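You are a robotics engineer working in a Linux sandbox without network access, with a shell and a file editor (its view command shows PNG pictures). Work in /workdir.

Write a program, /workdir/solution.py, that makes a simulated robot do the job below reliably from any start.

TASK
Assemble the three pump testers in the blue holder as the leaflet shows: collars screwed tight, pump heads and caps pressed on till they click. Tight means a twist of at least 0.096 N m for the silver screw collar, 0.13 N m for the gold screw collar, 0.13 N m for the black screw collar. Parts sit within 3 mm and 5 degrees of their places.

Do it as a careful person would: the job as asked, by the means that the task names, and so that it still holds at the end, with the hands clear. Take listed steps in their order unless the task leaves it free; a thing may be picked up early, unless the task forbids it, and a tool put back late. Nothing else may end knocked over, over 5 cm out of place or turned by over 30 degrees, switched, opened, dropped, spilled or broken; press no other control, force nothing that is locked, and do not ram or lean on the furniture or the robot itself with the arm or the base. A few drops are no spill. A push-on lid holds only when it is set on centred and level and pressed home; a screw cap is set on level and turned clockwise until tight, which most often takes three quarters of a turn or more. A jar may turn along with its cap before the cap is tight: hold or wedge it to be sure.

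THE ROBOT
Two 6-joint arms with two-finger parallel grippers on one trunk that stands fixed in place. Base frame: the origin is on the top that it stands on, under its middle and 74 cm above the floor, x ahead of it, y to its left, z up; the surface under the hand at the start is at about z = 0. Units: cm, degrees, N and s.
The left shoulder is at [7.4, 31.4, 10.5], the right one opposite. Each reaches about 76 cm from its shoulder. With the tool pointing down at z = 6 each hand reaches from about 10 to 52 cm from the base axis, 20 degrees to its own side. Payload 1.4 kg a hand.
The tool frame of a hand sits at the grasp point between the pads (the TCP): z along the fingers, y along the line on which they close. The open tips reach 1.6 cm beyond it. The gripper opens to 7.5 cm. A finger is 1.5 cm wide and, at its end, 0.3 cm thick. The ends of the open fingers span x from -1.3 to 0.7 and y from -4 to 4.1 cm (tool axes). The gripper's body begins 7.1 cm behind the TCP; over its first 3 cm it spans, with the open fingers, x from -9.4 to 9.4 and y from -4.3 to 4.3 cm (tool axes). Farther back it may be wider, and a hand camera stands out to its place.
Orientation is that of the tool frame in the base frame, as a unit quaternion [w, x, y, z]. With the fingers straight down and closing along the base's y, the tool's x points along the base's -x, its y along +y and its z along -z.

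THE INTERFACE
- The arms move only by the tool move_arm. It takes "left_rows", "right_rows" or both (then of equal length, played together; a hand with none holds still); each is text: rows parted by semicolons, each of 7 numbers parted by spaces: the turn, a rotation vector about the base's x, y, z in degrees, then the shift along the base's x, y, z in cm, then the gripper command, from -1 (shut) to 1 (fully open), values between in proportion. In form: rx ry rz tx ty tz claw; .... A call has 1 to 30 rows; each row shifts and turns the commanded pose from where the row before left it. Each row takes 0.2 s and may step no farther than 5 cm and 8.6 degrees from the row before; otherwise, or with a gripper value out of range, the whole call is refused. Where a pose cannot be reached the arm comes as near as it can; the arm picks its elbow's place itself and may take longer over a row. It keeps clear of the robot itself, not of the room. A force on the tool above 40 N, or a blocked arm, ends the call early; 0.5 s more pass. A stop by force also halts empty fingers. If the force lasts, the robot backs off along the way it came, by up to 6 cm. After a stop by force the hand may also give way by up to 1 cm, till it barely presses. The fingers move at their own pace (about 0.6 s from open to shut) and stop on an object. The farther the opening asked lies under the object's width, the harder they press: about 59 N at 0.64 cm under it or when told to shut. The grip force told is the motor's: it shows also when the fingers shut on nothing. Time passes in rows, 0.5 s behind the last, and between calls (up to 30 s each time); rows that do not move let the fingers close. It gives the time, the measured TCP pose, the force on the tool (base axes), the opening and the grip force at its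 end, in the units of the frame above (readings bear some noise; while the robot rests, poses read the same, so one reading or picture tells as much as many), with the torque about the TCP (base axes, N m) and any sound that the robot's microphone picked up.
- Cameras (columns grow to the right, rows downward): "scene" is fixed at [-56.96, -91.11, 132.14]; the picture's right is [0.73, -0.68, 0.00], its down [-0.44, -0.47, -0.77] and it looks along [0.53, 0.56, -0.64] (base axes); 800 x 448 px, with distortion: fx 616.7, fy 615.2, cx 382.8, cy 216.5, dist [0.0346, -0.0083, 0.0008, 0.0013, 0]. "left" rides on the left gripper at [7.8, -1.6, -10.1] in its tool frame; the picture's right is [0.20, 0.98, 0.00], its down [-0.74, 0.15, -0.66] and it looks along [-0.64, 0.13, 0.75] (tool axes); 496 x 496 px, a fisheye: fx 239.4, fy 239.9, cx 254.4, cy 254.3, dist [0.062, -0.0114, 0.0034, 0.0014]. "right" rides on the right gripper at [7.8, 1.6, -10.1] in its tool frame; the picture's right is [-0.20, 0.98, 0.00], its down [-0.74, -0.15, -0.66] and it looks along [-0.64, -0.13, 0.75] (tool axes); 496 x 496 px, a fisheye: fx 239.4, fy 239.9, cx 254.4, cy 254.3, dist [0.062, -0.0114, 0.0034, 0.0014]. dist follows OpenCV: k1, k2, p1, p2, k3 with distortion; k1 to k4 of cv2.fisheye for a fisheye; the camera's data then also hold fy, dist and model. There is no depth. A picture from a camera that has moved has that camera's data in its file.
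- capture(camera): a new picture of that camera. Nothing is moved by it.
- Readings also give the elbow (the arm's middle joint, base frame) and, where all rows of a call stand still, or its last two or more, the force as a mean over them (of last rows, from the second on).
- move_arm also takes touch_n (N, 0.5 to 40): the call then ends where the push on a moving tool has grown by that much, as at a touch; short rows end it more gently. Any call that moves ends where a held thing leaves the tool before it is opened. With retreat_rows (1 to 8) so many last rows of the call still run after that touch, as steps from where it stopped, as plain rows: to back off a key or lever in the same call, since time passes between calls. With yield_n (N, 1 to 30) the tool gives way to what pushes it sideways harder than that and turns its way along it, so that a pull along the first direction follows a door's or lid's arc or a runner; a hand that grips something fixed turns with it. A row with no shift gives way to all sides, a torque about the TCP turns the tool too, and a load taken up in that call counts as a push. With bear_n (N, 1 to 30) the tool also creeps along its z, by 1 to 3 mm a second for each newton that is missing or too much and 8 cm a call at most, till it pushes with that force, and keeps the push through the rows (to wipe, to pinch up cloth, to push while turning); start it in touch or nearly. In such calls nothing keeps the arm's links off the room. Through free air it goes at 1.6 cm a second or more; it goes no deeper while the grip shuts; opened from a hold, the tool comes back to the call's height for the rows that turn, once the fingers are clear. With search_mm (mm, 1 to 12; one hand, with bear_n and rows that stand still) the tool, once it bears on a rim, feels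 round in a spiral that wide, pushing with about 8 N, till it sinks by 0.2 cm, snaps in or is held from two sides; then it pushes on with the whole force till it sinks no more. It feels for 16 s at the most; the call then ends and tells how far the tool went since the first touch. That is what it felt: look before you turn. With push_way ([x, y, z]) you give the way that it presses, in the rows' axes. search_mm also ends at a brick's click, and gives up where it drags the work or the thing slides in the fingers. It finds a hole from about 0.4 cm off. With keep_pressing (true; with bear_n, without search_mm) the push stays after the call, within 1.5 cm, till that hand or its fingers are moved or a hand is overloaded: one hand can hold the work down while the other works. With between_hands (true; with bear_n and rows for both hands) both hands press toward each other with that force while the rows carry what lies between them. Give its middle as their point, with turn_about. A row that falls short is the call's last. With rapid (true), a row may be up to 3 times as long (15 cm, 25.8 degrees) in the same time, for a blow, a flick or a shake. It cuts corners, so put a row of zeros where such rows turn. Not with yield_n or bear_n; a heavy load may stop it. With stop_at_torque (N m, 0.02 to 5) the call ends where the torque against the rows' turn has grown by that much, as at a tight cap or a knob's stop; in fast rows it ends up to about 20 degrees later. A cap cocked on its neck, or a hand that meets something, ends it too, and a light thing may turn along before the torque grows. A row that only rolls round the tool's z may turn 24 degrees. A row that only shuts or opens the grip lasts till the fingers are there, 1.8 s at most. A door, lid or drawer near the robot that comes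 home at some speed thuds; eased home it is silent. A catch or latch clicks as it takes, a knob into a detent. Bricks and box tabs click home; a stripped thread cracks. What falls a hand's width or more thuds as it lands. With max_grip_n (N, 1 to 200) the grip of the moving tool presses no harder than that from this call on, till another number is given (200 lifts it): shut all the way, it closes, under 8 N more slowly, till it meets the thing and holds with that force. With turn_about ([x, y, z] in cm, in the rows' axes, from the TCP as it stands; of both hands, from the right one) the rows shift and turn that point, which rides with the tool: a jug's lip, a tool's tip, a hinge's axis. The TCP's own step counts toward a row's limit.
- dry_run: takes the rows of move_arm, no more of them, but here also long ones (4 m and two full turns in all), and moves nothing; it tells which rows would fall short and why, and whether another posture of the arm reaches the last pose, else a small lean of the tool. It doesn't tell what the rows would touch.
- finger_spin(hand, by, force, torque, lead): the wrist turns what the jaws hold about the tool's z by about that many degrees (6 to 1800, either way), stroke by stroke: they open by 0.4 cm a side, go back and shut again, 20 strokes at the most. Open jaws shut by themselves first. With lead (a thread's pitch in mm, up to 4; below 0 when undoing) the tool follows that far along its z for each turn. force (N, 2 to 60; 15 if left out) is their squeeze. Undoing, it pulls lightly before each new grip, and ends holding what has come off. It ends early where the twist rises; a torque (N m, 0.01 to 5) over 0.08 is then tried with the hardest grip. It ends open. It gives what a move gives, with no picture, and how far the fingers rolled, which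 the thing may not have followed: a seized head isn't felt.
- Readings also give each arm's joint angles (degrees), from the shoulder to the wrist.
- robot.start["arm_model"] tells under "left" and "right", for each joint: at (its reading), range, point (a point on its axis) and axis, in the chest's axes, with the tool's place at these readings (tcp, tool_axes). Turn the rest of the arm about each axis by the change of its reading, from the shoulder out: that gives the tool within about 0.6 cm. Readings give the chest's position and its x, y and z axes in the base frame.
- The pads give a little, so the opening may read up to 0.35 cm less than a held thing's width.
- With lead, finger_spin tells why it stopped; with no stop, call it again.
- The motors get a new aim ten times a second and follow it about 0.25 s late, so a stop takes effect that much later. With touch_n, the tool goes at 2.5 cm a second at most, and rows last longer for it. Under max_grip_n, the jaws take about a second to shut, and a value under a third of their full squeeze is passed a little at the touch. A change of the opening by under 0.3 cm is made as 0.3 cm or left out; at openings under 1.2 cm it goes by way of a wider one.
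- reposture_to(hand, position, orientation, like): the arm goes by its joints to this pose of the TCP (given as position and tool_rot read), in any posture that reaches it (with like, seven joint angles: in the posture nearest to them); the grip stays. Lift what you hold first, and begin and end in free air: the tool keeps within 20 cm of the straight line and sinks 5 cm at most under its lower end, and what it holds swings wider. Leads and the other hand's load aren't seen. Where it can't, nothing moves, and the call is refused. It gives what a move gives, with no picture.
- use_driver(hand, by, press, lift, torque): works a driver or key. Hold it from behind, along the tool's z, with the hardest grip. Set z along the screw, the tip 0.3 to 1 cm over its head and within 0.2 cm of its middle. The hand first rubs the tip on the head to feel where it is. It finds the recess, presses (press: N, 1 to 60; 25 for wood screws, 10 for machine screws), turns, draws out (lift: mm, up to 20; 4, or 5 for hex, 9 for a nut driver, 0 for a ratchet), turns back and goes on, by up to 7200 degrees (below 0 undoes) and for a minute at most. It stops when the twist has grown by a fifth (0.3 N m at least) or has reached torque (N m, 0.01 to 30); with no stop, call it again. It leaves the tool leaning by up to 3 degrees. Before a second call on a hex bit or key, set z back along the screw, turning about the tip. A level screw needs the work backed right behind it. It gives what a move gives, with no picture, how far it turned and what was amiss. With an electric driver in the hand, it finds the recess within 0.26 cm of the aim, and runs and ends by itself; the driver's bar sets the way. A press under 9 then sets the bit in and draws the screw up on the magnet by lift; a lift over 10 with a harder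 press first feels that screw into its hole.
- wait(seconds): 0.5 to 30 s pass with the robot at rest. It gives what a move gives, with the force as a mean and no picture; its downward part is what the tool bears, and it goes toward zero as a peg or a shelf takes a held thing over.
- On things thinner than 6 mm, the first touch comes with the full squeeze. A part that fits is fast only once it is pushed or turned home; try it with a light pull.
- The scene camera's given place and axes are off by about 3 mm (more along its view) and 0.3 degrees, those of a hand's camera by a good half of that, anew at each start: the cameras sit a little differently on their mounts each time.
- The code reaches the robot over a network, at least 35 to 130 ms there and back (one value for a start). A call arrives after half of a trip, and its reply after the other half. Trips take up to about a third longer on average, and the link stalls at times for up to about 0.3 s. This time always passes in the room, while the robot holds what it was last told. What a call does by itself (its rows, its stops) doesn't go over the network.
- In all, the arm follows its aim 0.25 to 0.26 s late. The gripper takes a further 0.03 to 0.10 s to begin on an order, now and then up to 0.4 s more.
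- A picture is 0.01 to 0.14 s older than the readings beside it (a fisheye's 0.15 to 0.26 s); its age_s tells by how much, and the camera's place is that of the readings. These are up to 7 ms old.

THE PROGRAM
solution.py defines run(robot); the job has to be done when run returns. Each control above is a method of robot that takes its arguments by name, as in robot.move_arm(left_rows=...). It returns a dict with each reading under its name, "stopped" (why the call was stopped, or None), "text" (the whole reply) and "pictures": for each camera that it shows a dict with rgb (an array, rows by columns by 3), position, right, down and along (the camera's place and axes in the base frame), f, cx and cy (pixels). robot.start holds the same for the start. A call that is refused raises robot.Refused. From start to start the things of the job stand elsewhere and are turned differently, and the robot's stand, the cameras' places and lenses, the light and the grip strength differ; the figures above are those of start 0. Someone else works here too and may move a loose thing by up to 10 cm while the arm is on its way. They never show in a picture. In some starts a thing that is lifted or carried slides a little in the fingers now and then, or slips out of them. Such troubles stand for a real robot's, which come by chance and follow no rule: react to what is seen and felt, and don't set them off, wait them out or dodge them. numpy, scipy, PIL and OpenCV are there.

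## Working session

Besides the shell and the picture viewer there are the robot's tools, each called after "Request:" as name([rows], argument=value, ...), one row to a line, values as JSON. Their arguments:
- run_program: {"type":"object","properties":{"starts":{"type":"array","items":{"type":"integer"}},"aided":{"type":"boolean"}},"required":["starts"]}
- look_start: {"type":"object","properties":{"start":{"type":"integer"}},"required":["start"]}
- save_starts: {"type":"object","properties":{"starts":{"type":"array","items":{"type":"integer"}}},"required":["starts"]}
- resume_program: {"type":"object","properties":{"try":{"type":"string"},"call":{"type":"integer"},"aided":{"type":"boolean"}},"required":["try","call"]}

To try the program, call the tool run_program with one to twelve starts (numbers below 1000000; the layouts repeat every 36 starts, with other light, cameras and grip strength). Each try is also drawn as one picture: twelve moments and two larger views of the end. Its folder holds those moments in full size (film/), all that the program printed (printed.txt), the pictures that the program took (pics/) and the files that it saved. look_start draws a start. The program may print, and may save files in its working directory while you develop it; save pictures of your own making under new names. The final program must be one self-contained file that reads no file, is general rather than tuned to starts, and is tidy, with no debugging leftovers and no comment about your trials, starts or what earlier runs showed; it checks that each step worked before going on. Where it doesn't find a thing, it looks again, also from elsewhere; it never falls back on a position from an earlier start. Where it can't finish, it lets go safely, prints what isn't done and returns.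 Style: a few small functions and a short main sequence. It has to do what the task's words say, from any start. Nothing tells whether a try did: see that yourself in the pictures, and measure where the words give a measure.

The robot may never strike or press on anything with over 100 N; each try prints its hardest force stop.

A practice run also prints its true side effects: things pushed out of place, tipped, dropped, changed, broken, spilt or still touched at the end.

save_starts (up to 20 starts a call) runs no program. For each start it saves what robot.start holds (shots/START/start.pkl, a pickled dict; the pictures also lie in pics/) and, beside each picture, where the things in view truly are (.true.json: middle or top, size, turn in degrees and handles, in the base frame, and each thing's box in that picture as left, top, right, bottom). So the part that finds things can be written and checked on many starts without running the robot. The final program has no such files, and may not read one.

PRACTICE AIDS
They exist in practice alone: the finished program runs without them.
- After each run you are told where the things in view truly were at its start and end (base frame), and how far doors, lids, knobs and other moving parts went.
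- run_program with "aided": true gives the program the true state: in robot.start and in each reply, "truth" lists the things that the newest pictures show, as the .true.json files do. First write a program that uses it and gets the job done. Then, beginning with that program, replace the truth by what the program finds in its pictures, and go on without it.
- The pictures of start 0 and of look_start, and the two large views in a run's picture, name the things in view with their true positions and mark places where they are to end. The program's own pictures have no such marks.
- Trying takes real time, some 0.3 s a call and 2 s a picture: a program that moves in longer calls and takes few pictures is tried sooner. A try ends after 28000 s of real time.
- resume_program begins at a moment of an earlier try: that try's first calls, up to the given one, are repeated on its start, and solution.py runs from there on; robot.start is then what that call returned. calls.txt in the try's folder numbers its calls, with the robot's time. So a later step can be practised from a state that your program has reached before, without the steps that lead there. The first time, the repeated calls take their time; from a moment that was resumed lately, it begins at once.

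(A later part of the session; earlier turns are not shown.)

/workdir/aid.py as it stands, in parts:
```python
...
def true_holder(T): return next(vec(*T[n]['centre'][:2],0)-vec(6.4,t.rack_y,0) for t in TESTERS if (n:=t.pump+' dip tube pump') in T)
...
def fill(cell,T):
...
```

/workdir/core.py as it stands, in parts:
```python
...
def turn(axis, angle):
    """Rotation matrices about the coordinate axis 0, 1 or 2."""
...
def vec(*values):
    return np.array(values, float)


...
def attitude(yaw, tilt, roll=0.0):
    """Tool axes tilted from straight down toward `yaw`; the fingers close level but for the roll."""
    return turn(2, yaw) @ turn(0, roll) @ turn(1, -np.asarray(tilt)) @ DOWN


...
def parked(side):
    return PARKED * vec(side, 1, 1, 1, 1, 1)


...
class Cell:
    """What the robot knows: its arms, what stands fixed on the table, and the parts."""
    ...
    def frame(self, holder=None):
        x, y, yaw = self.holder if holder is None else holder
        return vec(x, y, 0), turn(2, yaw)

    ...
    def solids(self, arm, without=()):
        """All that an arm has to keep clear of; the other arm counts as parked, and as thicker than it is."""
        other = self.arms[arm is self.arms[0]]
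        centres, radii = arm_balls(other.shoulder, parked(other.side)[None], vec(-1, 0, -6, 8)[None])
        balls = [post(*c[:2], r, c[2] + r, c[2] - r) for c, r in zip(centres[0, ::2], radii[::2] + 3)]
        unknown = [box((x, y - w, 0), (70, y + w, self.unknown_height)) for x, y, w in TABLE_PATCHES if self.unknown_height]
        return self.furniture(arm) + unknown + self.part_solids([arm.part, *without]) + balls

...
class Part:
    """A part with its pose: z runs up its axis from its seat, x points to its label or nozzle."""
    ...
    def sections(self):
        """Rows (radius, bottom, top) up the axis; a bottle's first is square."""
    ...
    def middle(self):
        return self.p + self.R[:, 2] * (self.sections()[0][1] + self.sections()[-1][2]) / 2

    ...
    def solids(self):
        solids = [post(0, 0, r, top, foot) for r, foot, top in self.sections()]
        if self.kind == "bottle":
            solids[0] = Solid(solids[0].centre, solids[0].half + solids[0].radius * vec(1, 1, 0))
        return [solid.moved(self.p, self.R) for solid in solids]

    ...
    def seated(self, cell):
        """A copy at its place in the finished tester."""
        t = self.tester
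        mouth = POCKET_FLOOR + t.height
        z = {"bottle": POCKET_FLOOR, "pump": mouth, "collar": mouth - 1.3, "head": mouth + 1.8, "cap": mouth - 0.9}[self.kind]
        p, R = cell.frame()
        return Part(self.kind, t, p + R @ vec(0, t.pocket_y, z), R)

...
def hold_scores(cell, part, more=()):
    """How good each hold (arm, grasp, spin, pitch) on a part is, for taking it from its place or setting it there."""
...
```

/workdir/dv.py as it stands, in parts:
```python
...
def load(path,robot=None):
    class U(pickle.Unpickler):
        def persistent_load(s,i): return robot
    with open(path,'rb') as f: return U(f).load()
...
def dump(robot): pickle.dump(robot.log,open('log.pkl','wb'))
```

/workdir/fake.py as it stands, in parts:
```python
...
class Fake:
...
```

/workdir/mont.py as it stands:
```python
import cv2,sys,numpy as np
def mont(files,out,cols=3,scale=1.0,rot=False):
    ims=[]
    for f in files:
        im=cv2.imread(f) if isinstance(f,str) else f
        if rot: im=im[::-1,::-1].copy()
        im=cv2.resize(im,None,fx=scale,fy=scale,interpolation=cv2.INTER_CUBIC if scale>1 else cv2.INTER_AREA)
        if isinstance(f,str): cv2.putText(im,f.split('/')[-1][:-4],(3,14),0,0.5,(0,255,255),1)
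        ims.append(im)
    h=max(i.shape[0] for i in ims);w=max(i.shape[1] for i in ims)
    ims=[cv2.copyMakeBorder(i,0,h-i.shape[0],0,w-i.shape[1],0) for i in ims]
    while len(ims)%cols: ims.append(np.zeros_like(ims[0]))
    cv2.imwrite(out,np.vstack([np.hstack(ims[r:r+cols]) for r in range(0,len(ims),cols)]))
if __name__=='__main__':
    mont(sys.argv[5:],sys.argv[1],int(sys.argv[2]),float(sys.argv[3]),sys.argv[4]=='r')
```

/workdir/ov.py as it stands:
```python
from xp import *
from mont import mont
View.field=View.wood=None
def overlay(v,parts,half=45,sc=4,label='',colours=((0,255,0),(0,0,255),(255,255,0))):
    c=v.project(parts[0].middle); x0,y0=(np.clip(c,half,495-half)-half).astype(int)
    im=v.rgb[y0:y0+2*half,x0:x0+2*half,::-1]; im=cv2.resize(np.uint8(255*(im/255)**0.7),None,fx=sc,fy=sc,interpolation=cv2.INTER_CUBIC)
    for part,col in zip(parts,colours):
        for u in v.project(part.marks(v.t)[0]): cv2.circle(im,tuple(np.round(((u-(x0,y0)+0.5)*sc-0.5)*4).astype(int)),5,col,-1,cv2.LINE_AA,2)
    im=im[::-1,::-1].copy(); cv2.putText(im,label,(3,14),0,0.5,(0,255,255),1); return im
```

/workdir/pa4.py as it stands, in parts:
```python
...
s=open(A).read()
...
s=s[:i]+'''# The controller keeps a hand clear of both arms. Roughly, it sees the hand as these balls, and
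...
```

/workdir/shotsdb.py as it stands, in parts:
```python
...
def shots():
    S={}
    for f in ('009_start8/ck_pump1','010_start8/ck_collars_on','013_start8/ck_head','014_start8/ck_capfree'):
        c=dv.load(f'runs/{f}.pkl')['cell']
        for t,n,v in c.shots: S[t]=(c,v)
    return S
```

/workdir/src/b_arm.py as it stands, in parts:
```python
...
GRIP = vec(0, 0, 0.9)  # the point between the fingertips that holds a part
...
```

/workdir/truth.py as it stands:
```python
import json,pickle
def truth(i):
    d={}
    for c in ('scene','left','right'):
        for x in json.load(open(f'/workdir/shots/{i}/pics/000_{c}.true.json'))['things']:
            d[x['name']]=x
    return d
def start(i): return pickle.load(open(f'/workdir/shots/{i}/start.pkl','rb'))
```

```bash
cd /workdir && cat db.py; ls *.py; nproc; cat runs/055_start1042/printed.txt
```

```text
"""load the recorded shots of a traced run"""
import pickle,cv2,glob
from ov import *
import tr as _tr
import importlib,core
def load(run,callers=None):
    out=[]
    files=sorted((f for f in glob.glob(f'runs/{run}/pics/*.png') if '/000_' not in f),key=lambda f:int(f.split('/')[-1].split('_')[0]))
    S=pickle.load(open(f'runs/{run}/shots.pkl','rb')); files=files[len(files)-len(S):]
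    for s,f in zip(S,files):
        assert f.endswith(s['arm']+'.png'); f=[f]
        if callers and s['caller'] not in callers: continue
        s['cell']=cell=_tr.unlight(s['cell']); v=View.__new__(View); v.__dict__.update(s['view']); del v.n
        v.arm=cell.arms[s['arm']=='right']; s['file']=f[0]; s['v']=v; s['run']=run
        s['p']=cell.parts[s['part']] if s['part'] is not None else None
        out.append(s)
    return out
def pix(s):
    v=s['v']; v.rgb=cv2.imread(s['file'])[...,::-1].astype(np.float32); v.field=v.wood=None; return v
def tpos(s,part=None):
    x=s['truth'].get(aid.name(part or s['p'])); return np.array(x['centre'])-s['off'],x
a1.py
a2.py
a3.py
a4.py
aid.py
cal1.py
chk.py
core.py
crop.py
db.py
dev.py
dev_solution.py
drop.py
drop2.py
drop3.py
dv.py
e1.py
e2.py
e3.py
e4.py
e5.py
ed.py
eps.py
fake.py
final_v1.py
final_v2.py
final_v3.py
final_v4.py
geo.py
harness_solution.py
head_solution.py
hold.py
j1.py
j2.py
j3.py
j4.py
j5.py
k1.py
k2.py
k3.py
k4.py
k5.py
k6.py
k7.py
k8.py
k9.py
kin.py
lift_solution.py
m1.py
m2.py
m3.py
m4.py
mkviews.py
mont.py
n1.py
n2.py
n3.py
n4.py
n5.py
n6.py
ov.py
p1.py
p2.py
p3.py
p4.py
p5.py
p6.py
pa1.py
pa2.py
pa3.py
pa4.py
pa5.py
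plotl.py
q1.py
q2.py
q3.py
q4.py
q5.py
r1.py
r2.py
r3.py
r4.py
raw.py
s1.py
s10.py
s11.py
s12.py
s13.py
s14.py
s15.py
s16.py
s17.py
s18.py
s19.py
s2.py
s20.py
s21.py
s22.py
s23.py
s24.py
s25.py
s26.py
s27.py
s28.py
s29.py
s3.py
s30.py
s31.py
s32.py
s4.py
s5.py
s6.py
s7.py
s8.py
s9.py
seg.py
shotsdb.py
small_solution.py
solution.py
t1.py
t2.py
t3.py
t4.py
t5.py
t6.py
t7.py
t8.py
t9.py
tb.py
tr.py
truth.py
u1.py
u10.py
u11.py
u12.py
u13.py
u2.py
u3.py
u4.py
u5.py
u6.py
u7.py
u8.py
u9.py
w1.py
w10.py
w11.py
w12.py
w13.py
w14.py
w15.py
w2.py
w3.py
w4.py
w5.py
w6.py
w7.py
w8.py
w9.py
x1.py
x2.py
x3.py
x4.py
x5.py
xp.py
z1.py
z10.py
z2.py
z3.py
z4.py
z5.py
z6.py
z7.py
z8.py
z9.py
2
Trying again: the foundation head does not go in.
Trying again: the cleanser head is not reached by the fingers.
Trying again: the cleanser head lies otherwise than thought.
Trying again: the cleanser head is not reached by the fingers.
Trying again: the cleanser head lies otherwise than thought.
Trying again: no free way for the right arm.
Trying again: the cleanser head is not reached by the fingers.
Trying again: the foundation cap does not click.
Trying again: the serum cap does not click.
All three testers are assembled.
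```

```bash
cd /workdir && grep -l "hemmed_in\|hold_scores" *.py | grep -v -e final_ -e core -e solution | xargs ls -lt | head -20; cat aid.py | head -70; cat fake.py | head -60
```

```text
-rw-r--r-- 1 agent agent  1375 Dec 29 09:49 x1.py
-rw-r--r-- 1 agent agent  3499 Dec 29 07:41 drop2.py
-rw-r--r-- 1 agent agent  1252 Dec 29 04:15 s32.py
-rw-r--r-- 1 agent agent  1114 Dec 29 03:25 s27.py
-rw-r--r-- 1 agent agent   926 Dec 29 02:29 s23.py
-rw-r--r-- 1 agent agent   904 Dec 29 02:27 s22.py
-rw-r--r-- 1 agent agent   699 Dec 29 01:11 s21.py
-rw-r--r-- 1 agent agent  1750 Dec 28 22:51 s14.py
-rw-r--r-- 1 agent agent   686 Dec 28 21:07 s6.py
-rw-r--r-- 1 agent agent 12661 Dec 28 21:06 pa4.py
-rw-r--r-- 1 agent agent  5041 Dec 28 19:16 pa2.py
-rw-r--r-- 1 agent agent  1335 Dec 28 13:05 m1.py
-rw-r--r-- 1 agent agent  1530 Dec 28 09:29 u13.py
-rw-r--r-- 1 agent agent  1489 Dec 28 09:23 u11.py
from core import *
NAMES={}
for t in TESTERS:
    NAMES.update({('bottle',t):f'{t.bottle} tester bottle',('pump',t):f'{t.pump} dip tube pump',('collar',t):f'{t.colour} screw collar',('head',t):f'{t.colour} pump head',('cap',t):f'{t.colour} rimmed cap'})
def name(part): return NAMES[part.kind,part.tester]
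def true_holder(T): return next(vec(*T[n]['centre'][:2],0)-vec(6.4,t.rack_y,0) for t in TESTERS if (n:=t.pump+' dip tube pump') in T)
def regauge(cell,T):
    h=true_holder(T); d=h[:2]-cell.holder[:2]
    cell.holder[:2]+=d
    for a in cell.arms: a.calibration[22:24]+=d
    for v in cell.views: v.R,v.t=v.arm.camera(v.motors,v.arm.calibration)
def set_part(part,x,capyaw=None):
    c=np.array(x['centre'],float); part.R=turn(2,x['yaw']*DEG); part.p=vec(c[0],c[1],0)
    if part.kind=='pump': part.p[2]=RACK_TOP
    if part.kind=='bottle': part.R=part.R@turn(2,np.pi/2)
    if part.kind=='cap':
        part.R=turn(2,x['yaw']*DEG if capyaw is None else capyaw)@turn(1,np.pi/2); part.p=vec(c[0],c[1],part.sections()[0][0])-2.5*part.R[:,2]
def fill(cell,T):
    cell.parts=[Part(k,t) for k in KINDS for t in TESTERS]
    for p in cell.parts:
        if name(p) in T: set_part(p,T[name(p)])
    if 'tester leaflet' in T:
        x=T['tester leaflet']; yaw=(x['yaw']+90)*DEG
        cell.leaflet=vec(x['centre'][0]-9.6*np.cos(yaw),x['centre'][1]-9.6*np.sin(yaw),yaw)
    cell.unexplored=[]
"""kinematic stand-in robot for offline checks of the planning code"""
import numpy as np, copy
from core import *
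from truth import start
class Fake:
    class Refused(Exception): pass
    def __init__(s,i):
        s.start=start(i); s.q={}; s.clock=0; s.w={'left':7.5,'right':7.5}; s.rows=0
        for n in SIDE: s.q[n]=Arm(s,n).motors
        s.path={n:[] for n in SIDE}
    def reply(s):
        r=dict(stopped=None,text='',clock=round(s.clock,1))
        for n,side in SIDE.items():
            q=s.q[n].copy(); p,R=forward(vec(6,30*side,10.5),q)
            if side>0: q=(q-vec(0,0,0,0,np.pi,0))*vec(-1,1,1,1,-1,-1)
            r.update({n+'_position':p,n+'_width':s.w[n],n+'_contact_force':[0,0,0],n+'_moment':[0,0,0],n+'_joint angles':np.insert(q/DEG,2,0)})
        return r
    def move_arm(s,**k):
        for n,side in SIDE.items():
            if n+'_rows' in k:
                p,R=forward(vec(6,30*side,10.5),s.q[n])
                for row in k[n+'_rows'].split(';'):
                    v=np.array(row.split(),float); assert norm(v[:3])<=8.6 and norm(v[3:6])<=5,v
                    p=p+v[3:6]; R=exp(v[:3]*DEG)@R; s.clock+=0.2; s.w[n]=(v[6]+1)*3.75
                    s.q[n]=inverse(vec(6,30*side,10.5),p,R); s.path[n].append(s.q[n])
        s.clock+=0.6
        return s.reply()
    def wait(s,seconds): s.clock+=seconds; return s.reply()
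    def capture(s,camera): return dict(pictures=s.start['pictures'])
    def dry_run(s,**k):
        for n,side in SIDE.items():
            if n+'_rows' in k:
                p,R=forward(vec(6,30*side,10.5),s.q[n]); bad=[]
                for i,row in enumerate(k[n+'_rows'].split(';')):
                    v=np.array(row.split(),float); p=p+v[3:6]; R=exp(v[:3]*DEG)@R
                    q=inverse(vec(6,30*side,10.5),p,R)
                    if np.isfinite(q).all() and allowed_room(side,q[None],(v[6]+1)*3.75)[0]<0: bad.append(str(i+1))
        s.dry=getattr(s,'dry',0)+1
        return dict(text=f"left hand would fall short: row {', '.join(bad)} (row {bad[0]}: the arm would meet the robot's body; short by" if bad else 'every row is in reach')
```

```bash
cd /workdir && cat s14.py s6.py; cat truth.py; grep -E "holder|foundation cap" runs/047_start180/trace.txt | head -20 | cut -c1-250; ls runs/047_start180
```

```text
import db,os,sys
from db import *
from truth import truth
import dv
cal=[]
for r in sorted(glob.glob('runs/037_*')):
    S=pickle.load(open(r+'/shots.pkl','rb')); c=db._tr.unlight(S[-1]['cell']); cal.append((c,S[-1]['off']))
np.set_printoptions(precision=2,suppress=True,linewidth=200)
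print('off x',np.array([o[0] for c,o in cal]))
print('left  shift+off',np.array([c.arms[0].calibration[22]+o[0] for c,o in cal]))
print('right shift+off',np.array([c.arms[1].calibration[22]+o[0] for c,o in cal]))
for i in range(36):
    T=truth(i)
    if os.path.exists(f'cells/{i}.pkl'): T.update(dv.load(f'cells/{i}.pkl')[1])
    for r in glob.glob('runs/03[3-7]_start*'):
        if int(r.split('start')[1])%36==i and os.path.exists(r+'/shots.pkl'):
            S=pickle.load(open(r+'/shots.pkl','rb')); S=[s for s in S if s['caller']=='survey' and s['part'] is None]
            if S: T.update(S[-1]['truth'])
    near=[n for n,x in T.items() if x['centre'][0]<16 and any(k in n for k in('collar','head','cap','bottle'))]
    miss=[n for n in aid.NAMES.values() if n not in T]
    if miss: print(i,'missing',miss)
    for n in near:
        out=[]
        for c,off in cal:
            TT={k:dict(x,centre=np.array(x['centre'])-off) for k,x in T.items()}
            h=aid.true_holder(TT); c.holder=vec(h[0],h[1],0); aid.fill(c,TT); c.unknown_height=0; c.tried=[]; c.leeway=LEEWAY
            for a in c.arms: a.part=None
            p=[p for p in c.parts if aid.name(p)==n][0]
            if p.kind!='bottle':
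                for o in c.parts:
                    if KINDS.index(o.kind)<KINDS.index(p.kind): o.go(o.seated(c))
            out.append(hold_scores(c,p).max())
        if min(out)<0.6: print(i,n,np.array(T[n]['centre']),np.array(out),flush=True)
import sys,time
from core import *
import core,aid,dv,os
from fake import Fake
from truth import truth
np.set_printoptions(precision=1,suppress=True,linewidth=200)
for i in map(int,sys.argv[1:]):
    r=Fake(i); cell=Cell(r); T=truth(i); T.update(dv.load(f'cells/{i}.pkl')[1] if os.path.exists(f'cells/{i}.pkl') else {}); h=aid.true_holder(T); cell.holder=vec(h[0],h[1],0); aid.fill(cell,T); cell.unknown_height=0
    out=[]
    for p in cell.parts:
        if p.p is not None and p.on_table and p.middle[0]<18:
            s=hold_scores(cell,p)
            if s.max()<0.75: out.append(f'{p} {p.middle[:2]} L {s[0].max():.2f} R {s[1].max():.2f}')
    print(i,' | '.join(out),flush=True)
import json,pickle
def truth(i):
    d={}
    for c in ('scene','left','right'):
        for x in json.load(open(f'/workdir/shots/{i}/pics/000_{c}.true.json'))['things']:
            d[x['name']]=x
    return d
def start(i): return pickle.load(open(f'/workdir/shots/{i}/start.pkl','rb'))
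[5 7] look find_holder left
[8 10] look find_holder right
[124 139]   orient foundation cap 0.0
[124 139] holder [31.27 17.9   0.  ] off [0.33 0.1  0.  ] leaflet [ 44.07 -11.1    0.04] 0
[124 139]    foundation cap [37.  28.9  1.6] T-B [0.17 0.1  0.  ] tilt 90/90 0.0
[124 139] PICK foundation cap left at [37.  28.9  1.6] grasp 2 pitch -90 spin 210 score 0.07 RELAY [25.53 43.98  1.59] T-B [0.17 0.1  0.  ] tilt 90/90
[130 176]   fit <genexpr> foundation cap score 0.55 paint 0.27 moved [0.1 0.  0. ] rot [0. 0. 0.] T-B [0.08 0.1  0.  ] (along -0.09 across 0.09) tilt 90/90
[130 176]   orient foundation cap 0.0
[137 190]   fit measure_hold foundation cap score 0.36 paint 0.10 moved [ 0.01 -0.07  0.  ] rot [0. 0. 0.] T-B [0.06 0.02 0.  ] (along -0.06 across 0.01) tilt 90/90
[137 190]   HOLD foundation cap held [-0.02  2.42  0.91] T-B [0.07 0.02 0.  ] (along -0.07 across 0.01) tilt 90/90
[142 195]   still carry foundation cap T-B [ 0.18 -0.01 -0.19] (along -0.18 across 0.01) tilt 92/91
[1122 1631] Not done: foundation pump, serum collar, foundation collar, serum head, foundation head, serum cap, foundation cap
calls.txt
ck_1038.pkl
ck_1102.pkl
ck_124.pkl
ck_148.pkl
ck_168.pkl
ck_208.pkl
ck_252.pkl
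ck_295.pkl
ck_344.pkl
ck_587.pkl
ck_633.pkl
ck_865.pkl
ck_984.pkl
film.png
log.pkl
printed.txt
shots.pkl
solution.py
trace.txt
```

```bash
cd /workdir && cat > lay.py <<'E'
"""offline cells for the 36 layouts, from the truth"""
import os,glob,pickle,numpy as np
from core import *
import core,aid,dv
from fake import Fake
from truth import truth
np.set_printoptions(precision=2,suppress=True,linewidth=200)
def T_of(i):
    f=f'cells/T{i}.pkl'
    if os.path.exists(f): return pickle.load(open(f,'rb'))
    T=truth(i)
    if os.path.exists(f'cells/{i}.pkl'): T.update(dv.load(f'cells/{i}.pkl')[1])
    for r in sorted(glob.glob('runs/03[3-9]_start*')+glob.glob('runs/04[0-3]_start*')):
        if all(n in T for n in aid.NAMES.values()): break
        if int(r.split('start')[1])%36==i and os.path.exists(r+'/shots.pkl'):
            S=pickle.load(open(r+'/shots.pkl','rb')); S=[s for s in S if s['caller']=='survey' and s['part'] is None]
            if S: T={**S[-1]['truth'],**T}
    pickle.dump(T,open(f,'wb')); return T
def cell_of(i):
    r=Fake(i); cell=Cell(r); T=T_of(i); h=aid.true_holder(T); cell.holder=vec(h[0],h[1],0); aid.fill(cell,T); cell.unknown_height=0
    for a in cell.arms: a.motors=a.aim=parked(a.side); r.q[a.name]=a.motors
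    return cell
E
cat > y1.py <<'E'
from lay import *
import sys
for i in map(int,sys.argv[1:]):
    cell=cell_of(i)
    testers=[s for p in cell.parts for s in p.seated(cell).solids()]
    for p in cell.parts:
        if p.p is None: print(i,'missing',p); continue
        if not p.on_table: continue
        now=hold_scores(cell,p); later=hold_scores(cell,p,testers) if p.kind!='bottle' else now
        if later.max()<0.5:
            base=p.p.copy(); out=[]
            for d in ((.3,0),(-.3,0),(0,.3),(0,-.3)):
                p.p=base+vec(*d,0); out.append((hold_scores(cell,p).max(),hold_scores(cell,p,testers).max()))
            p.p=base
            print(i,p,p.middle[:2],'rel',(p.middle-cell.frame()[0])[:2],'now',now.max((0,2,3)),'later',later.max((0,2,3)),'pert',np.array(out).ravel(),flush=True)
E
(timeout 550 python y1.py $(seq 0 17) > y1a.txt 2>&1 &) ; timeout 550 python y1.py $(seq 18 35) > y1b.txt 2>&1; sleep 5; cat y1a.txt y1b.txt
```

```text
0 foundation cap [37.5 29.1] rel [ 5.9 11.1] now [0.   0.   0.36] later [0. 0. 0.] pert [0.46 0.   0.11 0.   0.36 0.   0.36 0.  ]
4 cleanser collar [37.3 11.3] rel [ 5.7 -6.7] now [0.84 0.65 0.   0.57 0.54] later [0.23 0.28 0.   0.46 0.32] pert [1.   0.58 0.71 0.45 0.84 0.53 0.84 0.46]
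5 serum collar [ 37.  -21.8] rel [5.4 0.2] now [0.15 0.2  0.   0.06 0.48] later [0.15 0.2  0.   0.   0.09] pert [0.57 0.22 0.36 0.15 0.43 0.1  0.48 0.27]
6 cleanser cap [33.   7.8] rel [ 6.4 -5.2] now [0.   0.15 0.35] later [0.   0.15 0.31] pert [0.48 0.39 0.23 0.23 0.35 0.27 0.35 0.35]
10 cleanser cap [24.   6.2] rel [-7.6 -1.8] now [0.   0.14 0.48] later [0.   0.14 0.45] pert [0.36 0.32 0.61 0.55 0.48 0.45 0.48 0.45]
11 missing serum pump
15 cleanser head [37.5 15. ] rel [5.9 2. ] now [0.36 0.31 0.34 0.16 0.55] later [0.28 0.25 0.26 0.16 0.13] pert [0.65 0.29 0.46 0.26 0.55 0.22 0.57 0.38]
16 cleanser cap [37.3 10.4] rel [5.7 2.4] now [0.   0.   0.27] later [0. 0. 0.] pert [0.34 0.   0.17 0.   0.22 0.02 0.29 0.  ]
26 serum head [11.4 23.7] rel [-20.2   5.7] now [0.53 0.5  0.45 0.16 0.35] later [0.47 0.42 0.36 0.08 0.35] pert [0.63 0.53 0.4  0.4  0.53 0.42 0.55 0.51]
30 cleanser head [38.1 10.2] rel [6.5 2.2] now [0.75 0.62 0.52 0.36 0.65] later [0.39 0.39 0.33 0.29 0.36] pert [0.78 0.51 0.63 0.46 0.69 0.39 0.76 0.49]
30 serum cap [37.1 22.8] rel [ 5.5 14.8] now [0.9  0.55 0.  ] later [0.34 0.22 0.  ] pert [0.84 0.29 0.9  0.27 0.73 0.39 0.9  0.33]
31 cleanser head [12.9 26.7] rel [-18.7   8.7] now [0.74 0.67 0.46 0.33 0.6 ] later [0.39 0.36 0.37 0.33 0.35] pert [0.75 0.51 0.62 0.36 0.71 0.37 0.82 0.5 ]
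32 cleanser cap [37.6  8.8] rel [ 6.  -9.2] now [0.04 0.   0.41] later [0.04 0.   0.33] pert [0.46 0.35 0.28 0.24 0.41 0.18 0.41 0.41]
33 serum head [34.7 22. ] rel [ 3.1 24. ] now [0.1  0.19 0.2  0.29 0.13] later [0.08 0.19 0.2  0.29 0.13] pert [0.18 0.18 0.38 0.38 0.29 0.29 0.29 0.29]
```

```bash
cd /workdir && for d in runs/*; do s=${d##*start}; if [ $((10#$s % 36)) = 34 ]; then echo "== $d"; [ -f $d/trace.txt ] && grep -E "PICK cleanser head|Trying.*cleanser head" $d/trace.txt | cut -c1-220; [ -f $d/trace.txt ] || cat $d/printed.txt; fi; done 2>/dev/null | tail -40; P=runs/055_start1042/pics; ls $P | grep png | sort -n | tail -60 | tr '\n' ' '
```

```text
== runs/038_start70
[833 1282] PICK cleanser head right at [5.75 1.27 0.8 ] grasp 0 pitch -35 spin 15 score 0.35  T-B [0.74 0.45 0.  ] tilt 0/0
[859 1324] Trying again: the fingers are held up on their way to the cleanser head.
[862 1328] PICK cleanser head right at [6.35 1.63 0.8 ] grasp 0 pitch -30 spin 7 score 0.45  T-B [0.15 0.09 0.  ] tilt 0/0
[905 1333] PICK cleanser head left at [6.35 1.63 0.8 ] grasp 0 pitch -35 spin 7 score 0.42 RELAY [26.93 14.85  0.8 ] T-B [0.15 0.09 0.  ] tilt 0/0
[931 1413] PICK cleanser head right at [26.97 14.6   0.8 ] grasp 0 pitch 15 spin 0 score 0.99  T-B [ 0.52 -0.07  0.  ] tilt 0/0
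== runs/047_start178
[1106 1604] PICK cleanser head right at [6.25 1.2  0.8 ] grasp 0 pitch -30 spin 7 score 0.45  T-B [0.23 0.45 0.  ] tilt 0/0 OLD
[1114 1616] Trying again: the cleanser head is not reached by the fingers.
[1116 1620] PICK cleanser head right at [6.4  1.62 0.8 ] grasp 0 pitch 45 spin 180 score 0.44  T-B [0.08 0.03 0.  ] tilt 0/0 OLD
[1121 1629] Trying again: the hand does not line up over the cleanser head.
[1123 1633] PICK cleanser head left at [5.33 2.   0.8 ] grasp 1 pitch 45 spin 202 score 0.13 RELAY [17.02  8.99  0.8 ] T-B [ 1.16 -0.35  0.  ] tilt 0/0 OLD
[1132 1682] Trying again: the cleanser head is not reached by the fingers.
[1134 1687] PICK cleanser head left at [5.18 1.26 0.8 ] grasp 1 pitch -35 spin 15 score 0.09 RELAY [20.12 14.39  0.8 ] T-B [1.3  0.39 0.  ] tilt 0/0 OLD
[1158 1761] PICK cleanser head right at [20.19 14.23  0.8 ] grasp 0 pitch 15 spin 0 score 0.99  T-B [-13.71 -12.58   0.  ] tilt 0/0 OLD
== runs/055_start1042
Trying again: the foundation head does not go in.
Trying again: the cleanser head is not reached by the fingers.
Trying again: the cleanser head lies otherwise than thought.
Trying again: the cleanser head is not reached by the fingers.
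Trying again: the cleanser head lies otherwise than thought.
Trying again: no free way for the right arm.
Trying again: the cleanser head is not reached by the fingers.
Trying again: the foundation cap does not click.
Trying again: the serum cap does not click.
All three testers are assembled.
431_right.png 439_right.png 443_right.png 450_right.png 455_right.png 460_right.png 553_right.png 557_right.png 563_right.png 568_right.png 572_right.png 666_right.png 670_right.png 675_right.png 680_right.png 685_right.png 776_right.png 780_right.png 785_right.png 793_right.png 818_left.png 824_left.png 833_left.png 853_left.png 898_right.png 903_right.png 910_right.png 948_right.png 956_right.png 966_left.png 975_left.png 1022_right.png 1034_left.png 1043_left.png 1060_right.png 1065_right.png 1072_right.png 1100_right.png 1105_right.png 1110_right.png 1114_right.png 1128_right.png 1136_right.png 1154_left.png 1160_left.png 1165_left.png 1169_left.png 1184_left.png 1198_left.png 1214_right.png 1236_left.png 1246_left.png 1251_left.png 1257_left.png 1294_left.png 1299_left.png 1303_left.png 1333_left.png 1339_left.png 1358_right.png 
```

```bash
cd /workdir && sed -n '/^\[1106 /,/^\[1158 /p' runs/047_start178/trace.txt | cut -c1-230 | head -70; P=runs/055_start1042/pics;  python mont.py v/m.png 4 0.7 n $P/{948,956}_right.png $P/{966,975}_left.png $P/1022_right.png $P/{1034,1043}_left.png $P/1060_right.png
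```

```text
[1106 1604]    line lift [ 34.75 -49.23  23.73] f 0 miss [ 0.   -0.29 -0.12] rot [0.32 0.23 0.18] F [-1.  -0.6 -0.3] w 2.54 
[1106 1604] PICK cleanser head right at [6.25 1.2  0.8 ] grasp 0 pitch -30 spin 7 score 0.45  T-B [0.23 0.45 0.  ] tilt 0/0 OLD
[1107 1604]   dry right hand would fall short: row 26 (row 26: the arm would meet the robot's body; short by 0.4 cm and 1.0 degr
[1108 1604]   dry right hand would fall short: row 26 (row 26: the arm would meet the robot's body; short by 0.4 cm and 1.0 degr
[1110 1611]   !! right hand out of reach, approached as far as the arm can: row 23 (row 23: the arm would meet the robot's body; short by 0.4 cm and 1.0 degrees) | stopped: None
[1110 1611]    travel right [6.7  1.26 5.88] miss [-0.43 -0.47 -1.03] q [70.41 23.12 98.52 67.5  64.7  60.9 ]
[1112 1612] look approach right
[1112 1612]   fit <genexpr> cleanser head score 0.87 paint 0.78 moved [0.15 0.42 0.  ] rot [0. 0. 0.] T-B [0.08 0.03 0.  ] (along -0.08 across 0.02) tilt 0/0 OLD
[1113 1615]    settle approach [6.85 1.68 5.88] miss [-0.21 -0.07 -0.22] rot [ 0.91 -1.94  0.17] lines 1 bias [ 1.   -1.    0.19 -0.05  1.    0.98]
[1114 1616]   !! right hand out of reach, approached as far as the arm can: row 1 (row 1: the arm would meet the robot's body; short by 0.6 cm and 2.0 degrees) | stopped: None
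[1114 1616]    settle approach [6.85 1.68 1.88] miss [-0.21 -0.08 -4.23] rot [ 0.9  -1.92  0.15] lines 1 bias [ 1.   -1.    0.19 -0.05  1.    0.98]
[1114 1616] Trying again: the cleanser head is not reached by the fingers.
[1115 1618]    line lift [ 7.09  1.77 10.59] f 0 miss [ 0.1  -0.02 -0.18] rot [ 1.32 -1.86  0.28] F [1.2 1.3 0.4] w 3.04 
[1115 1618]    REGAIN lift [ 0.33 -1.46  1.26 -1.94  1.19  0.5 ]
[1116 1620] PICK cleanser head right at [6.4  1.62 0.8 ] grasp 0 pitch 45 spin 180 score 0.44  T-B [0.08 0.03 0.  ] tilt 0/0 OLD
[1118 1627]    travel right [7.04 1.62 5.74] miss [-0.47  0.37  0.09] q [  74.38   18.6   102.19   70.89   48.21 -108.4 ]
[1120 1628] look approach right
[1120 1628]   fit <genexpr> cleanser head score 0.67 paint 0.78 moved [-1.08  0.38  0.  ] rot [0. 0. 0.] T-B [ 1.16 -0.35  0.  ] (along 1.17 across 0.31) tilt 0/0 OLD
[1121 1629]   !! right hand out of reach, approached as far as the arm can: row 1 (row 1: the arm would meet the robot's body; short by 0.6 cm and 2.0 degrees) | stopped: None
[1121 1629]    settle approach [5.96 2.   5.74] miss [-1.53  0.75  0.09] rot [2.64 0.49 1.91] lines 1 bias [0. 0. 0. 0. 0. 0.]
[1121 1629] Trying again: the hand does not line up over the cleanser head.
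[1122 1631]    line lift [ 7.49  1.26 10.15] f 0 miss [-0.17  0.22  0.32] rot [1.46 0.42 1.12] F [-1.2 -1.4 -1.7] w 3.04 
[1122 1631]    REGAIN lift [ 0.11 -0.19 -0.38  0.36 -0.51 -1.6 ]
[1123 1633] PICK cleanser head left at [5.33 2.   0.8 ] grasp 1 pitch 45 spin 202 score 0.13 RELAY [17.02  8.99  0.8 ] T-B [ 1.16 -0.35  0.  ] tilt 0/0 OLD
[1126 1671]    travel right [ 19.33 -47.52  21.5 ] miss [-0.05 -0.36 -0.06] q [-53.4  -42.57 119.46  52.24  91.2    0.5 ]
[1128 1678]    travel left [6.18 2.35 5.82] miss [-0.3   0.06 -0.42] q [-68.7   -0.7  124.1   54.21 136.1   84.8 ]
[1130 1679] look approach left
[1130 1679]   fit <genexpr> cleanser head score 0.60 paint 0.80 moved [-0.14 -0.73  0.  ] rot [0. 0. 0.] T-B [1.3  0.39 0.  ] (along 1.35 across 0.16) tilt 0/0 OLD
[1131 1681]    settle approach [6.03 1.62 5.82] miss [ 0.04  0.   -0.03] rot [-0.25 -0.05 -0.3 ] lines 1 bias [ 0.14  0.14 -0.04 -0.06 -0.01  0.52]
[1132 1682]   !! left hand out of reach, approached as far as the arm can: row 2 (row 2: the arm would meet the robot's body; short by 1.1 cm and 3.0 degrees) | stopped: None
[1132 1682]    settle approach [6.03 1.62 1.82] miss [ 0.02 -0.   -3.72] rot [-0.39 -0.39  0.08] lines 1 bias [ 0.14  0.14 -0.04 -0.06 -0.01  0.52]
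[1132 1682] Trying again: the cleanser head is not reached by the fingers.
[1133 1684]    line lift [ 6.02  1.61 10.04] f 0 miss [-0.06  0.05 -0.1 ] rot [0.04 0.74 0.3 ] F [ 0.7  0.  -0.4] w 3.0 
[1133 1684]    REGAIN lift [ 0.32  0.1   0.38 -0.19  0.68 -0.01]
[1134 1687] PICK cleanser head left at [5.18 1.26 0.8 ] grasp 1 pitch -35 spin 15 score 0.09 RELAY [20.12 14.39  0.8 ] T-B [1.3  0.39 0.  ] tilt 0/0 OLD
[1136 1722]    travel left [5.9  1.46 5.96] miss [-0.24  0.38 -0.7 ] q [-60.9   12.01 118.6   58.49 125.99 -75.4 ]
[1138 1723] look approach left
[1138 1723]   fit <genexpr> cleanser head score 0.87 paint 0.81 moved [0.72 0.86 0.  ] rot [0. 0. 0.] T-B [ 0.58 -0.47  0.  ] (along -0.44 across -0.60) tilt 0/0 OLD
[1139 1726]    settle approach [6.62 2.31 5.96] miss [ 0.02 -0.05 -0.01] rot [-0.25 -0.09  0.31] lines 1 bias [ 0.04 -0.26  0.31 -0.48  0.11 -0.31]
[1144 1739]    settle approach [6.62 2.31 1.96] miss [ 0.03  0.16 -0.39] rot [ 0.47 -0.71 -0.43] lines 5 bias [-0.19  0.39  1.   -1.   -1.    0.04]
[1145 1740]    grip pick (0, 55) w 1.66 f 57.4
[1147 1742] look measure_hold left
[1147 1742]   fit measure_hold cleanser head score 0.00 paint 0.71 moved [ 0.57 -0.1  -0.  ] rot [0. 0. 0.] T-B [ 0.04 -0.48  0.  ] (along 0.09 across -0.47) tilt 0/0 OLD
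[1147 1742]   HOLD cleanser head held [-0.82 -0.    2.27] T-B [ 0.61 -0.57 -0.  ] (along -0.44 across -0.71) tilt 0/0 OLD
[1148 1743]    line lift [6.51 2.39 6.32] f 0 miss [-0.19 -0.24  1.18] rot [-0.96  1.07  0.73] F [ 0.1 -1.  -0.6] w 1.66 
[1150 1746]    travel left [20.54 14.89  6.32] miss [-0.02  0.39  0.4 ] q [-12.71   7.11 126.55  64.53 121.38 -59.49]
[1150 1746]   still carry cleanser head T-B [-13.64 -12.34  -3.6 ] (along 18.27 across 2.10) tilt 0/2 OLD
[1153 1754]    settle set_down [20.54 14.89  2.92] miss [-0.2   0.06  0.1 ] rot [-0.07  0.56 -0.03] lines 3 bias [ 0.92  0.13 -0.08  0.8   0.27  0.84]
[1155 1758]    lower set_down -> -0.24 at [ 0.08 -0.16 -0.24] F [-1.5  1.1  2.1] TRUE [ -8.88  39.46 -13.  ] tilt 0 OLD
[1156 1758]    push release f 0 at [20.68 14.82  2.1 ] miss [-0.06 -0.08 -0.03] rot [ 0.01  0.04 -0.28] F [-1.2  0.   0.1] w 1.64 
[1157 1760]    grip release (2.84,) w 2.83 f 0.1
[1158 1761]    line lift [20.82 14.66  6.12] f 0 miss [0.02 0.03 0.32] rot [0.11 0.56 0.09] F [-1.7 -0.5 -1.1] w 2.83 
```

View /workdir/v/m.png

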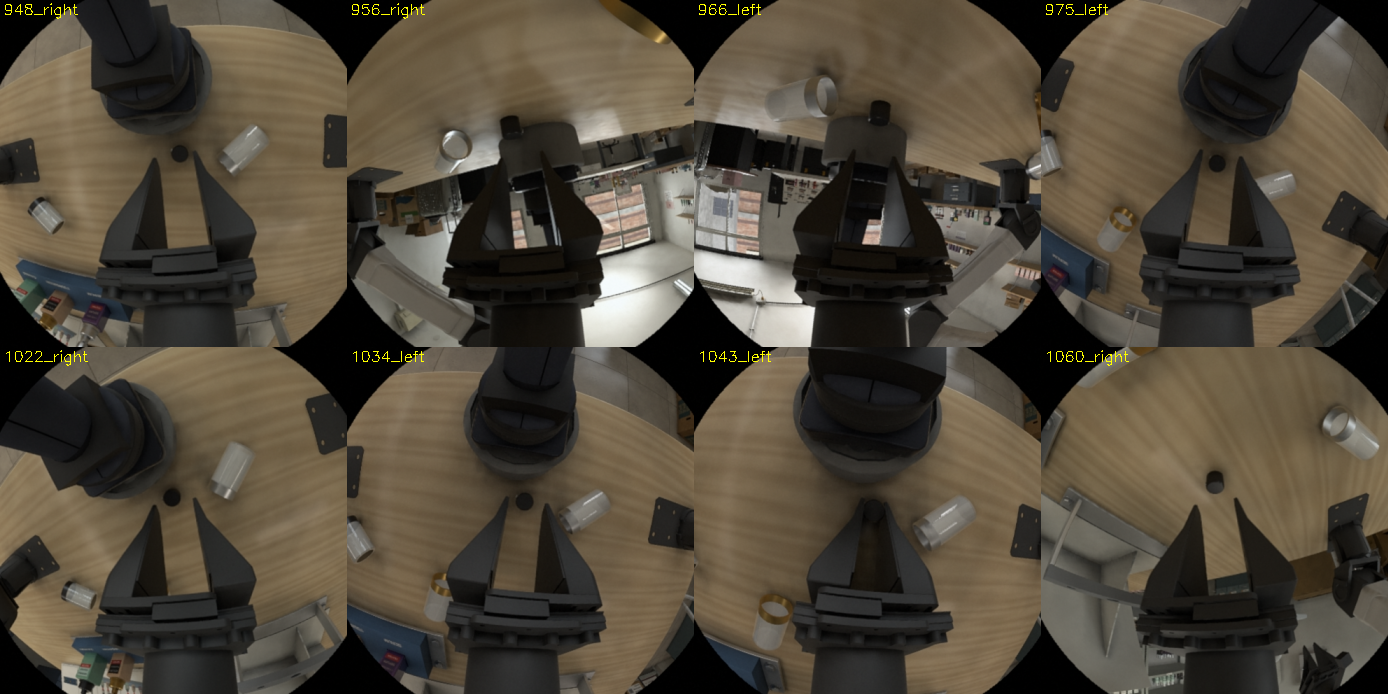

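```bash
cd /workdir && cat > y2.py <<'E'
from lay import *
import sys
from dataclasses import dataclass
@dataclass(frozen=True)
class G2(Grasp):
    across: float=0.0
def tp(part, grasp, spin, pitch):
    R = part.R @ attitude(spin, pitch, grasp.roll) @ turn(2, grasp.twist)
    return part.p + part.R[:, 2] * grasp.height - R @ (GRIP + vec(grasp.aside, getattr(grasp,'across',0), grasp.short)), R
core.tool_pose=tp
old=Part.grasps
def gr(self):
    wide=2*self.sections()[0][0]
    return [G2(3.6,wide),G2(2,wide),G2(2.5,5,twist=np.pi/2),G2(2.5,5,twist=np.pi/2,short=.7),G2(2.5,5,twist=np.pi/2,short=.7,aside=.5),G2(2.5,5,twist=np.pi/2,short=.7,aside=-.5),
      G2(3.6,wide,short=.4,across=.6),G2(3.6,wide,short=.4,across=-.6),G2(2,wide,short=.4,across=.6),G2(2,wide,short=.4,across=-.6)]
Part.grasps=gr
for i,t in ((0,1),(16,2),(6,2),(10,2),(32,2),(30,0)):
    cell=cell_of(i)
    testers=[s for p in cell.parts for s in p.seated(cell).solids()]
    p=[p for p in cell.parts if p.kind=='cap'][t]; base=p.p.copy(); print(i,p,p.R[:,2])
    for d in (0.3,0,-.3,-.6):
        p.p=base+vec(d,0,0)*np.sign(p.p[0]-cell.holder[0])
        print('  ',d,hold_scores(cell,p).max((0,2,3)),hold_scores(cell,p,testers).max((0,2,3)),flush=True)
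E
timeout 550 python y2.py
```

```text
0 foundation cap [ 0.09 -1.    0.  ]
   0.3 [0.   0.   0.46 0.5  0.43 0.44 0.01 0.22 0.   0.08] [0.   0.   0.   0.   0.   0.   0.   0.22 0.   0.08]
   0 [0.   0.   0.36 0.38 0.36 0.32 0.01 0.12 0.   0.  ] [0.   0.   0.   0.01 0.   0.   0.   0.12 0.   0.  ]
   -0.3 [0.   0.   0.11 0.18 0.12 0.24 0.   0.06 0.   0.  ] [0.   0.   0.   0.   0.   0.   0.   0.06 0.   0.  ]
   -0.6 [0.   0.   0.08 0.1  0.09 0.03 0.   0.   0.   0.  ] [0. 0. 0. 0. 0. 0. 0. 0. 0. 0.]
16 cleanser cap [-0.12  0.99  0.  ]
   0.3 [0.   0.   0.34 0.28 0.31 0.28 0.09 0.05 0.16 0.14] [0.   0.   0.   0.   0.   0.02 0.09 0.05 0.16 0.14]
   0 [0.   0.   0.27 0.27 0.24 0.17 0.   0.   0.06 0.01] [0.   0.   0.   0.01 0.02 0.02 0.   0.   0.06 0.01]
   -0.3 [0.   0.   0.17 0.21 0.18 0.05 0.   0.   0.   0.  ] [0.   0.   0.   0.04 0.   0.02 0.   0.   0.   0.  ]
   -0.6 [0.   0.   0.04 0.11 0.18 0.   0.   0.   0.   0.  ] [0.   0.   0.   0.04 0.02 0.   0.   0.   0.   0.  ]
6 cleanser cap [-0.41 -0.91  0.  ]
   0.3 [0.03 0.27 0.48 0.51 0.4  0.44 0.25 0.26 0.53 0.5 ] [0.03 0.27 0.39 0.4  0.21 0.44 0.25 0.26 0.53 0.39]
   0 [0.   0.15 0.35 0.38 0.37 0.45 0.15 0.15 0.41 0.36] [0.   0.15 0.31 0.32 0.26 0.33 0.15 0.15 0.41 0.36]
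   -0.3 [0.   0.05 0.23 0.31 0.28 0.37 0.04 0.07 0.26 0.26] [0.   0.05 0.23 0.31 0.25 0.16 0.04 0.07 0.26 0.26]
   -0.6 [0.   0.   0.15 0.18 0.2  0.2  0.   0.   0.16 0.15] [0.   0.   0.15 0.18 0.2  0.   0.   0.   0.16 0.15]
10 cleanser cap [0.34 0.94 0.  ]
   0.3 [0.06 0.27 0.61 0.67 0.44 0.92 0.32 0.3  0.58 0.52] [0.06 0.27 0.55 0.67 0.44 0.91 0.32 0.3  0.58 0.52]
   0 [0.   0.14 0.48 0.58 0.44 0.88 0.2  0.2  0.43 0.39] [0.   0.14 0.45 0.58 0.43 0.88 0.2  0.2  0.43 0.39]
   -0.3 [0.   0.04 0.36 0.47 0.39 0.81 0.08 0.09 0.3  0.28] [0.   0.04 0.32 0.47 0.39 0.81 0.08 0.09 0.3  0.28]
   -0.6 [0.   0.   0.23 0.35 0.31 0.65 0.   0.   0.18 0.18] [0.   0.   0.22 0.35 0.31 0.65 0.   0.   0.18 0.18]
32 cleanser cap [ 0.24 -0.97  0.  ]
   0.3 [0.16 0.   0.46 0.56 0.44 0.49 0.38 0.39 0.22 0.22] [0.16 0.   0.35 0.39 0.24 0.47 0.38 0.39 0.22 0.22]
   0 [0.04 0.   0.41 0.44 0.37 0.32 0.26 0.26 0.14 0.1 ] [0.04 0.   0.33 0.35 0.24 0.32 0.26 0.26 0.14 0.1 ]
   -0.3 [0.   0.   0.28 0.31 0.33 0.23 0.17 0.13 0.04 0.  ] [0.   0.   0.24 0.28 0.21 0.23 0.17 0.13 0.04 0.  ]
   -0.6 [0.   0.   0.16 0.18 0.25 0.06 0.07 0.02 0.   0.  ] [0.   0.   0.16 0.18 0.17 0.06 0.07 0.02 0.   0.  ]
30 serum cap [0.91 0.42 0.  ]
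   0.3 [0.84 0.55 0.   0.   0.   0.   0.8  0.7  0.63 0.58] [0.29 0.22 0.   0.   0.   0.   0.4  0.4  0.33 0.42]
   0 [0.9  0.55 0.   0.   0.   0.   0.8  0.7  0.58 0.45] [0.34 0.22 0.   0.   0.   0.   0.41 0.45 0.33 0.45]
   -0.3 [0.9  0.43 0.   0.   0.   0.   0.82 0.59 0.54 0.3 ] [0.27 0.22 0.   0.   0.   0.   0.32 0.4  0.33 0.3 ]
   -0.6 [0.8  0.32 0.   0.   0.   0.   0.82 0.59 0.4  0.22] [0.34 0.25 0.   0.   0.   0.   0.31 0.4  0.25 0.22]
```

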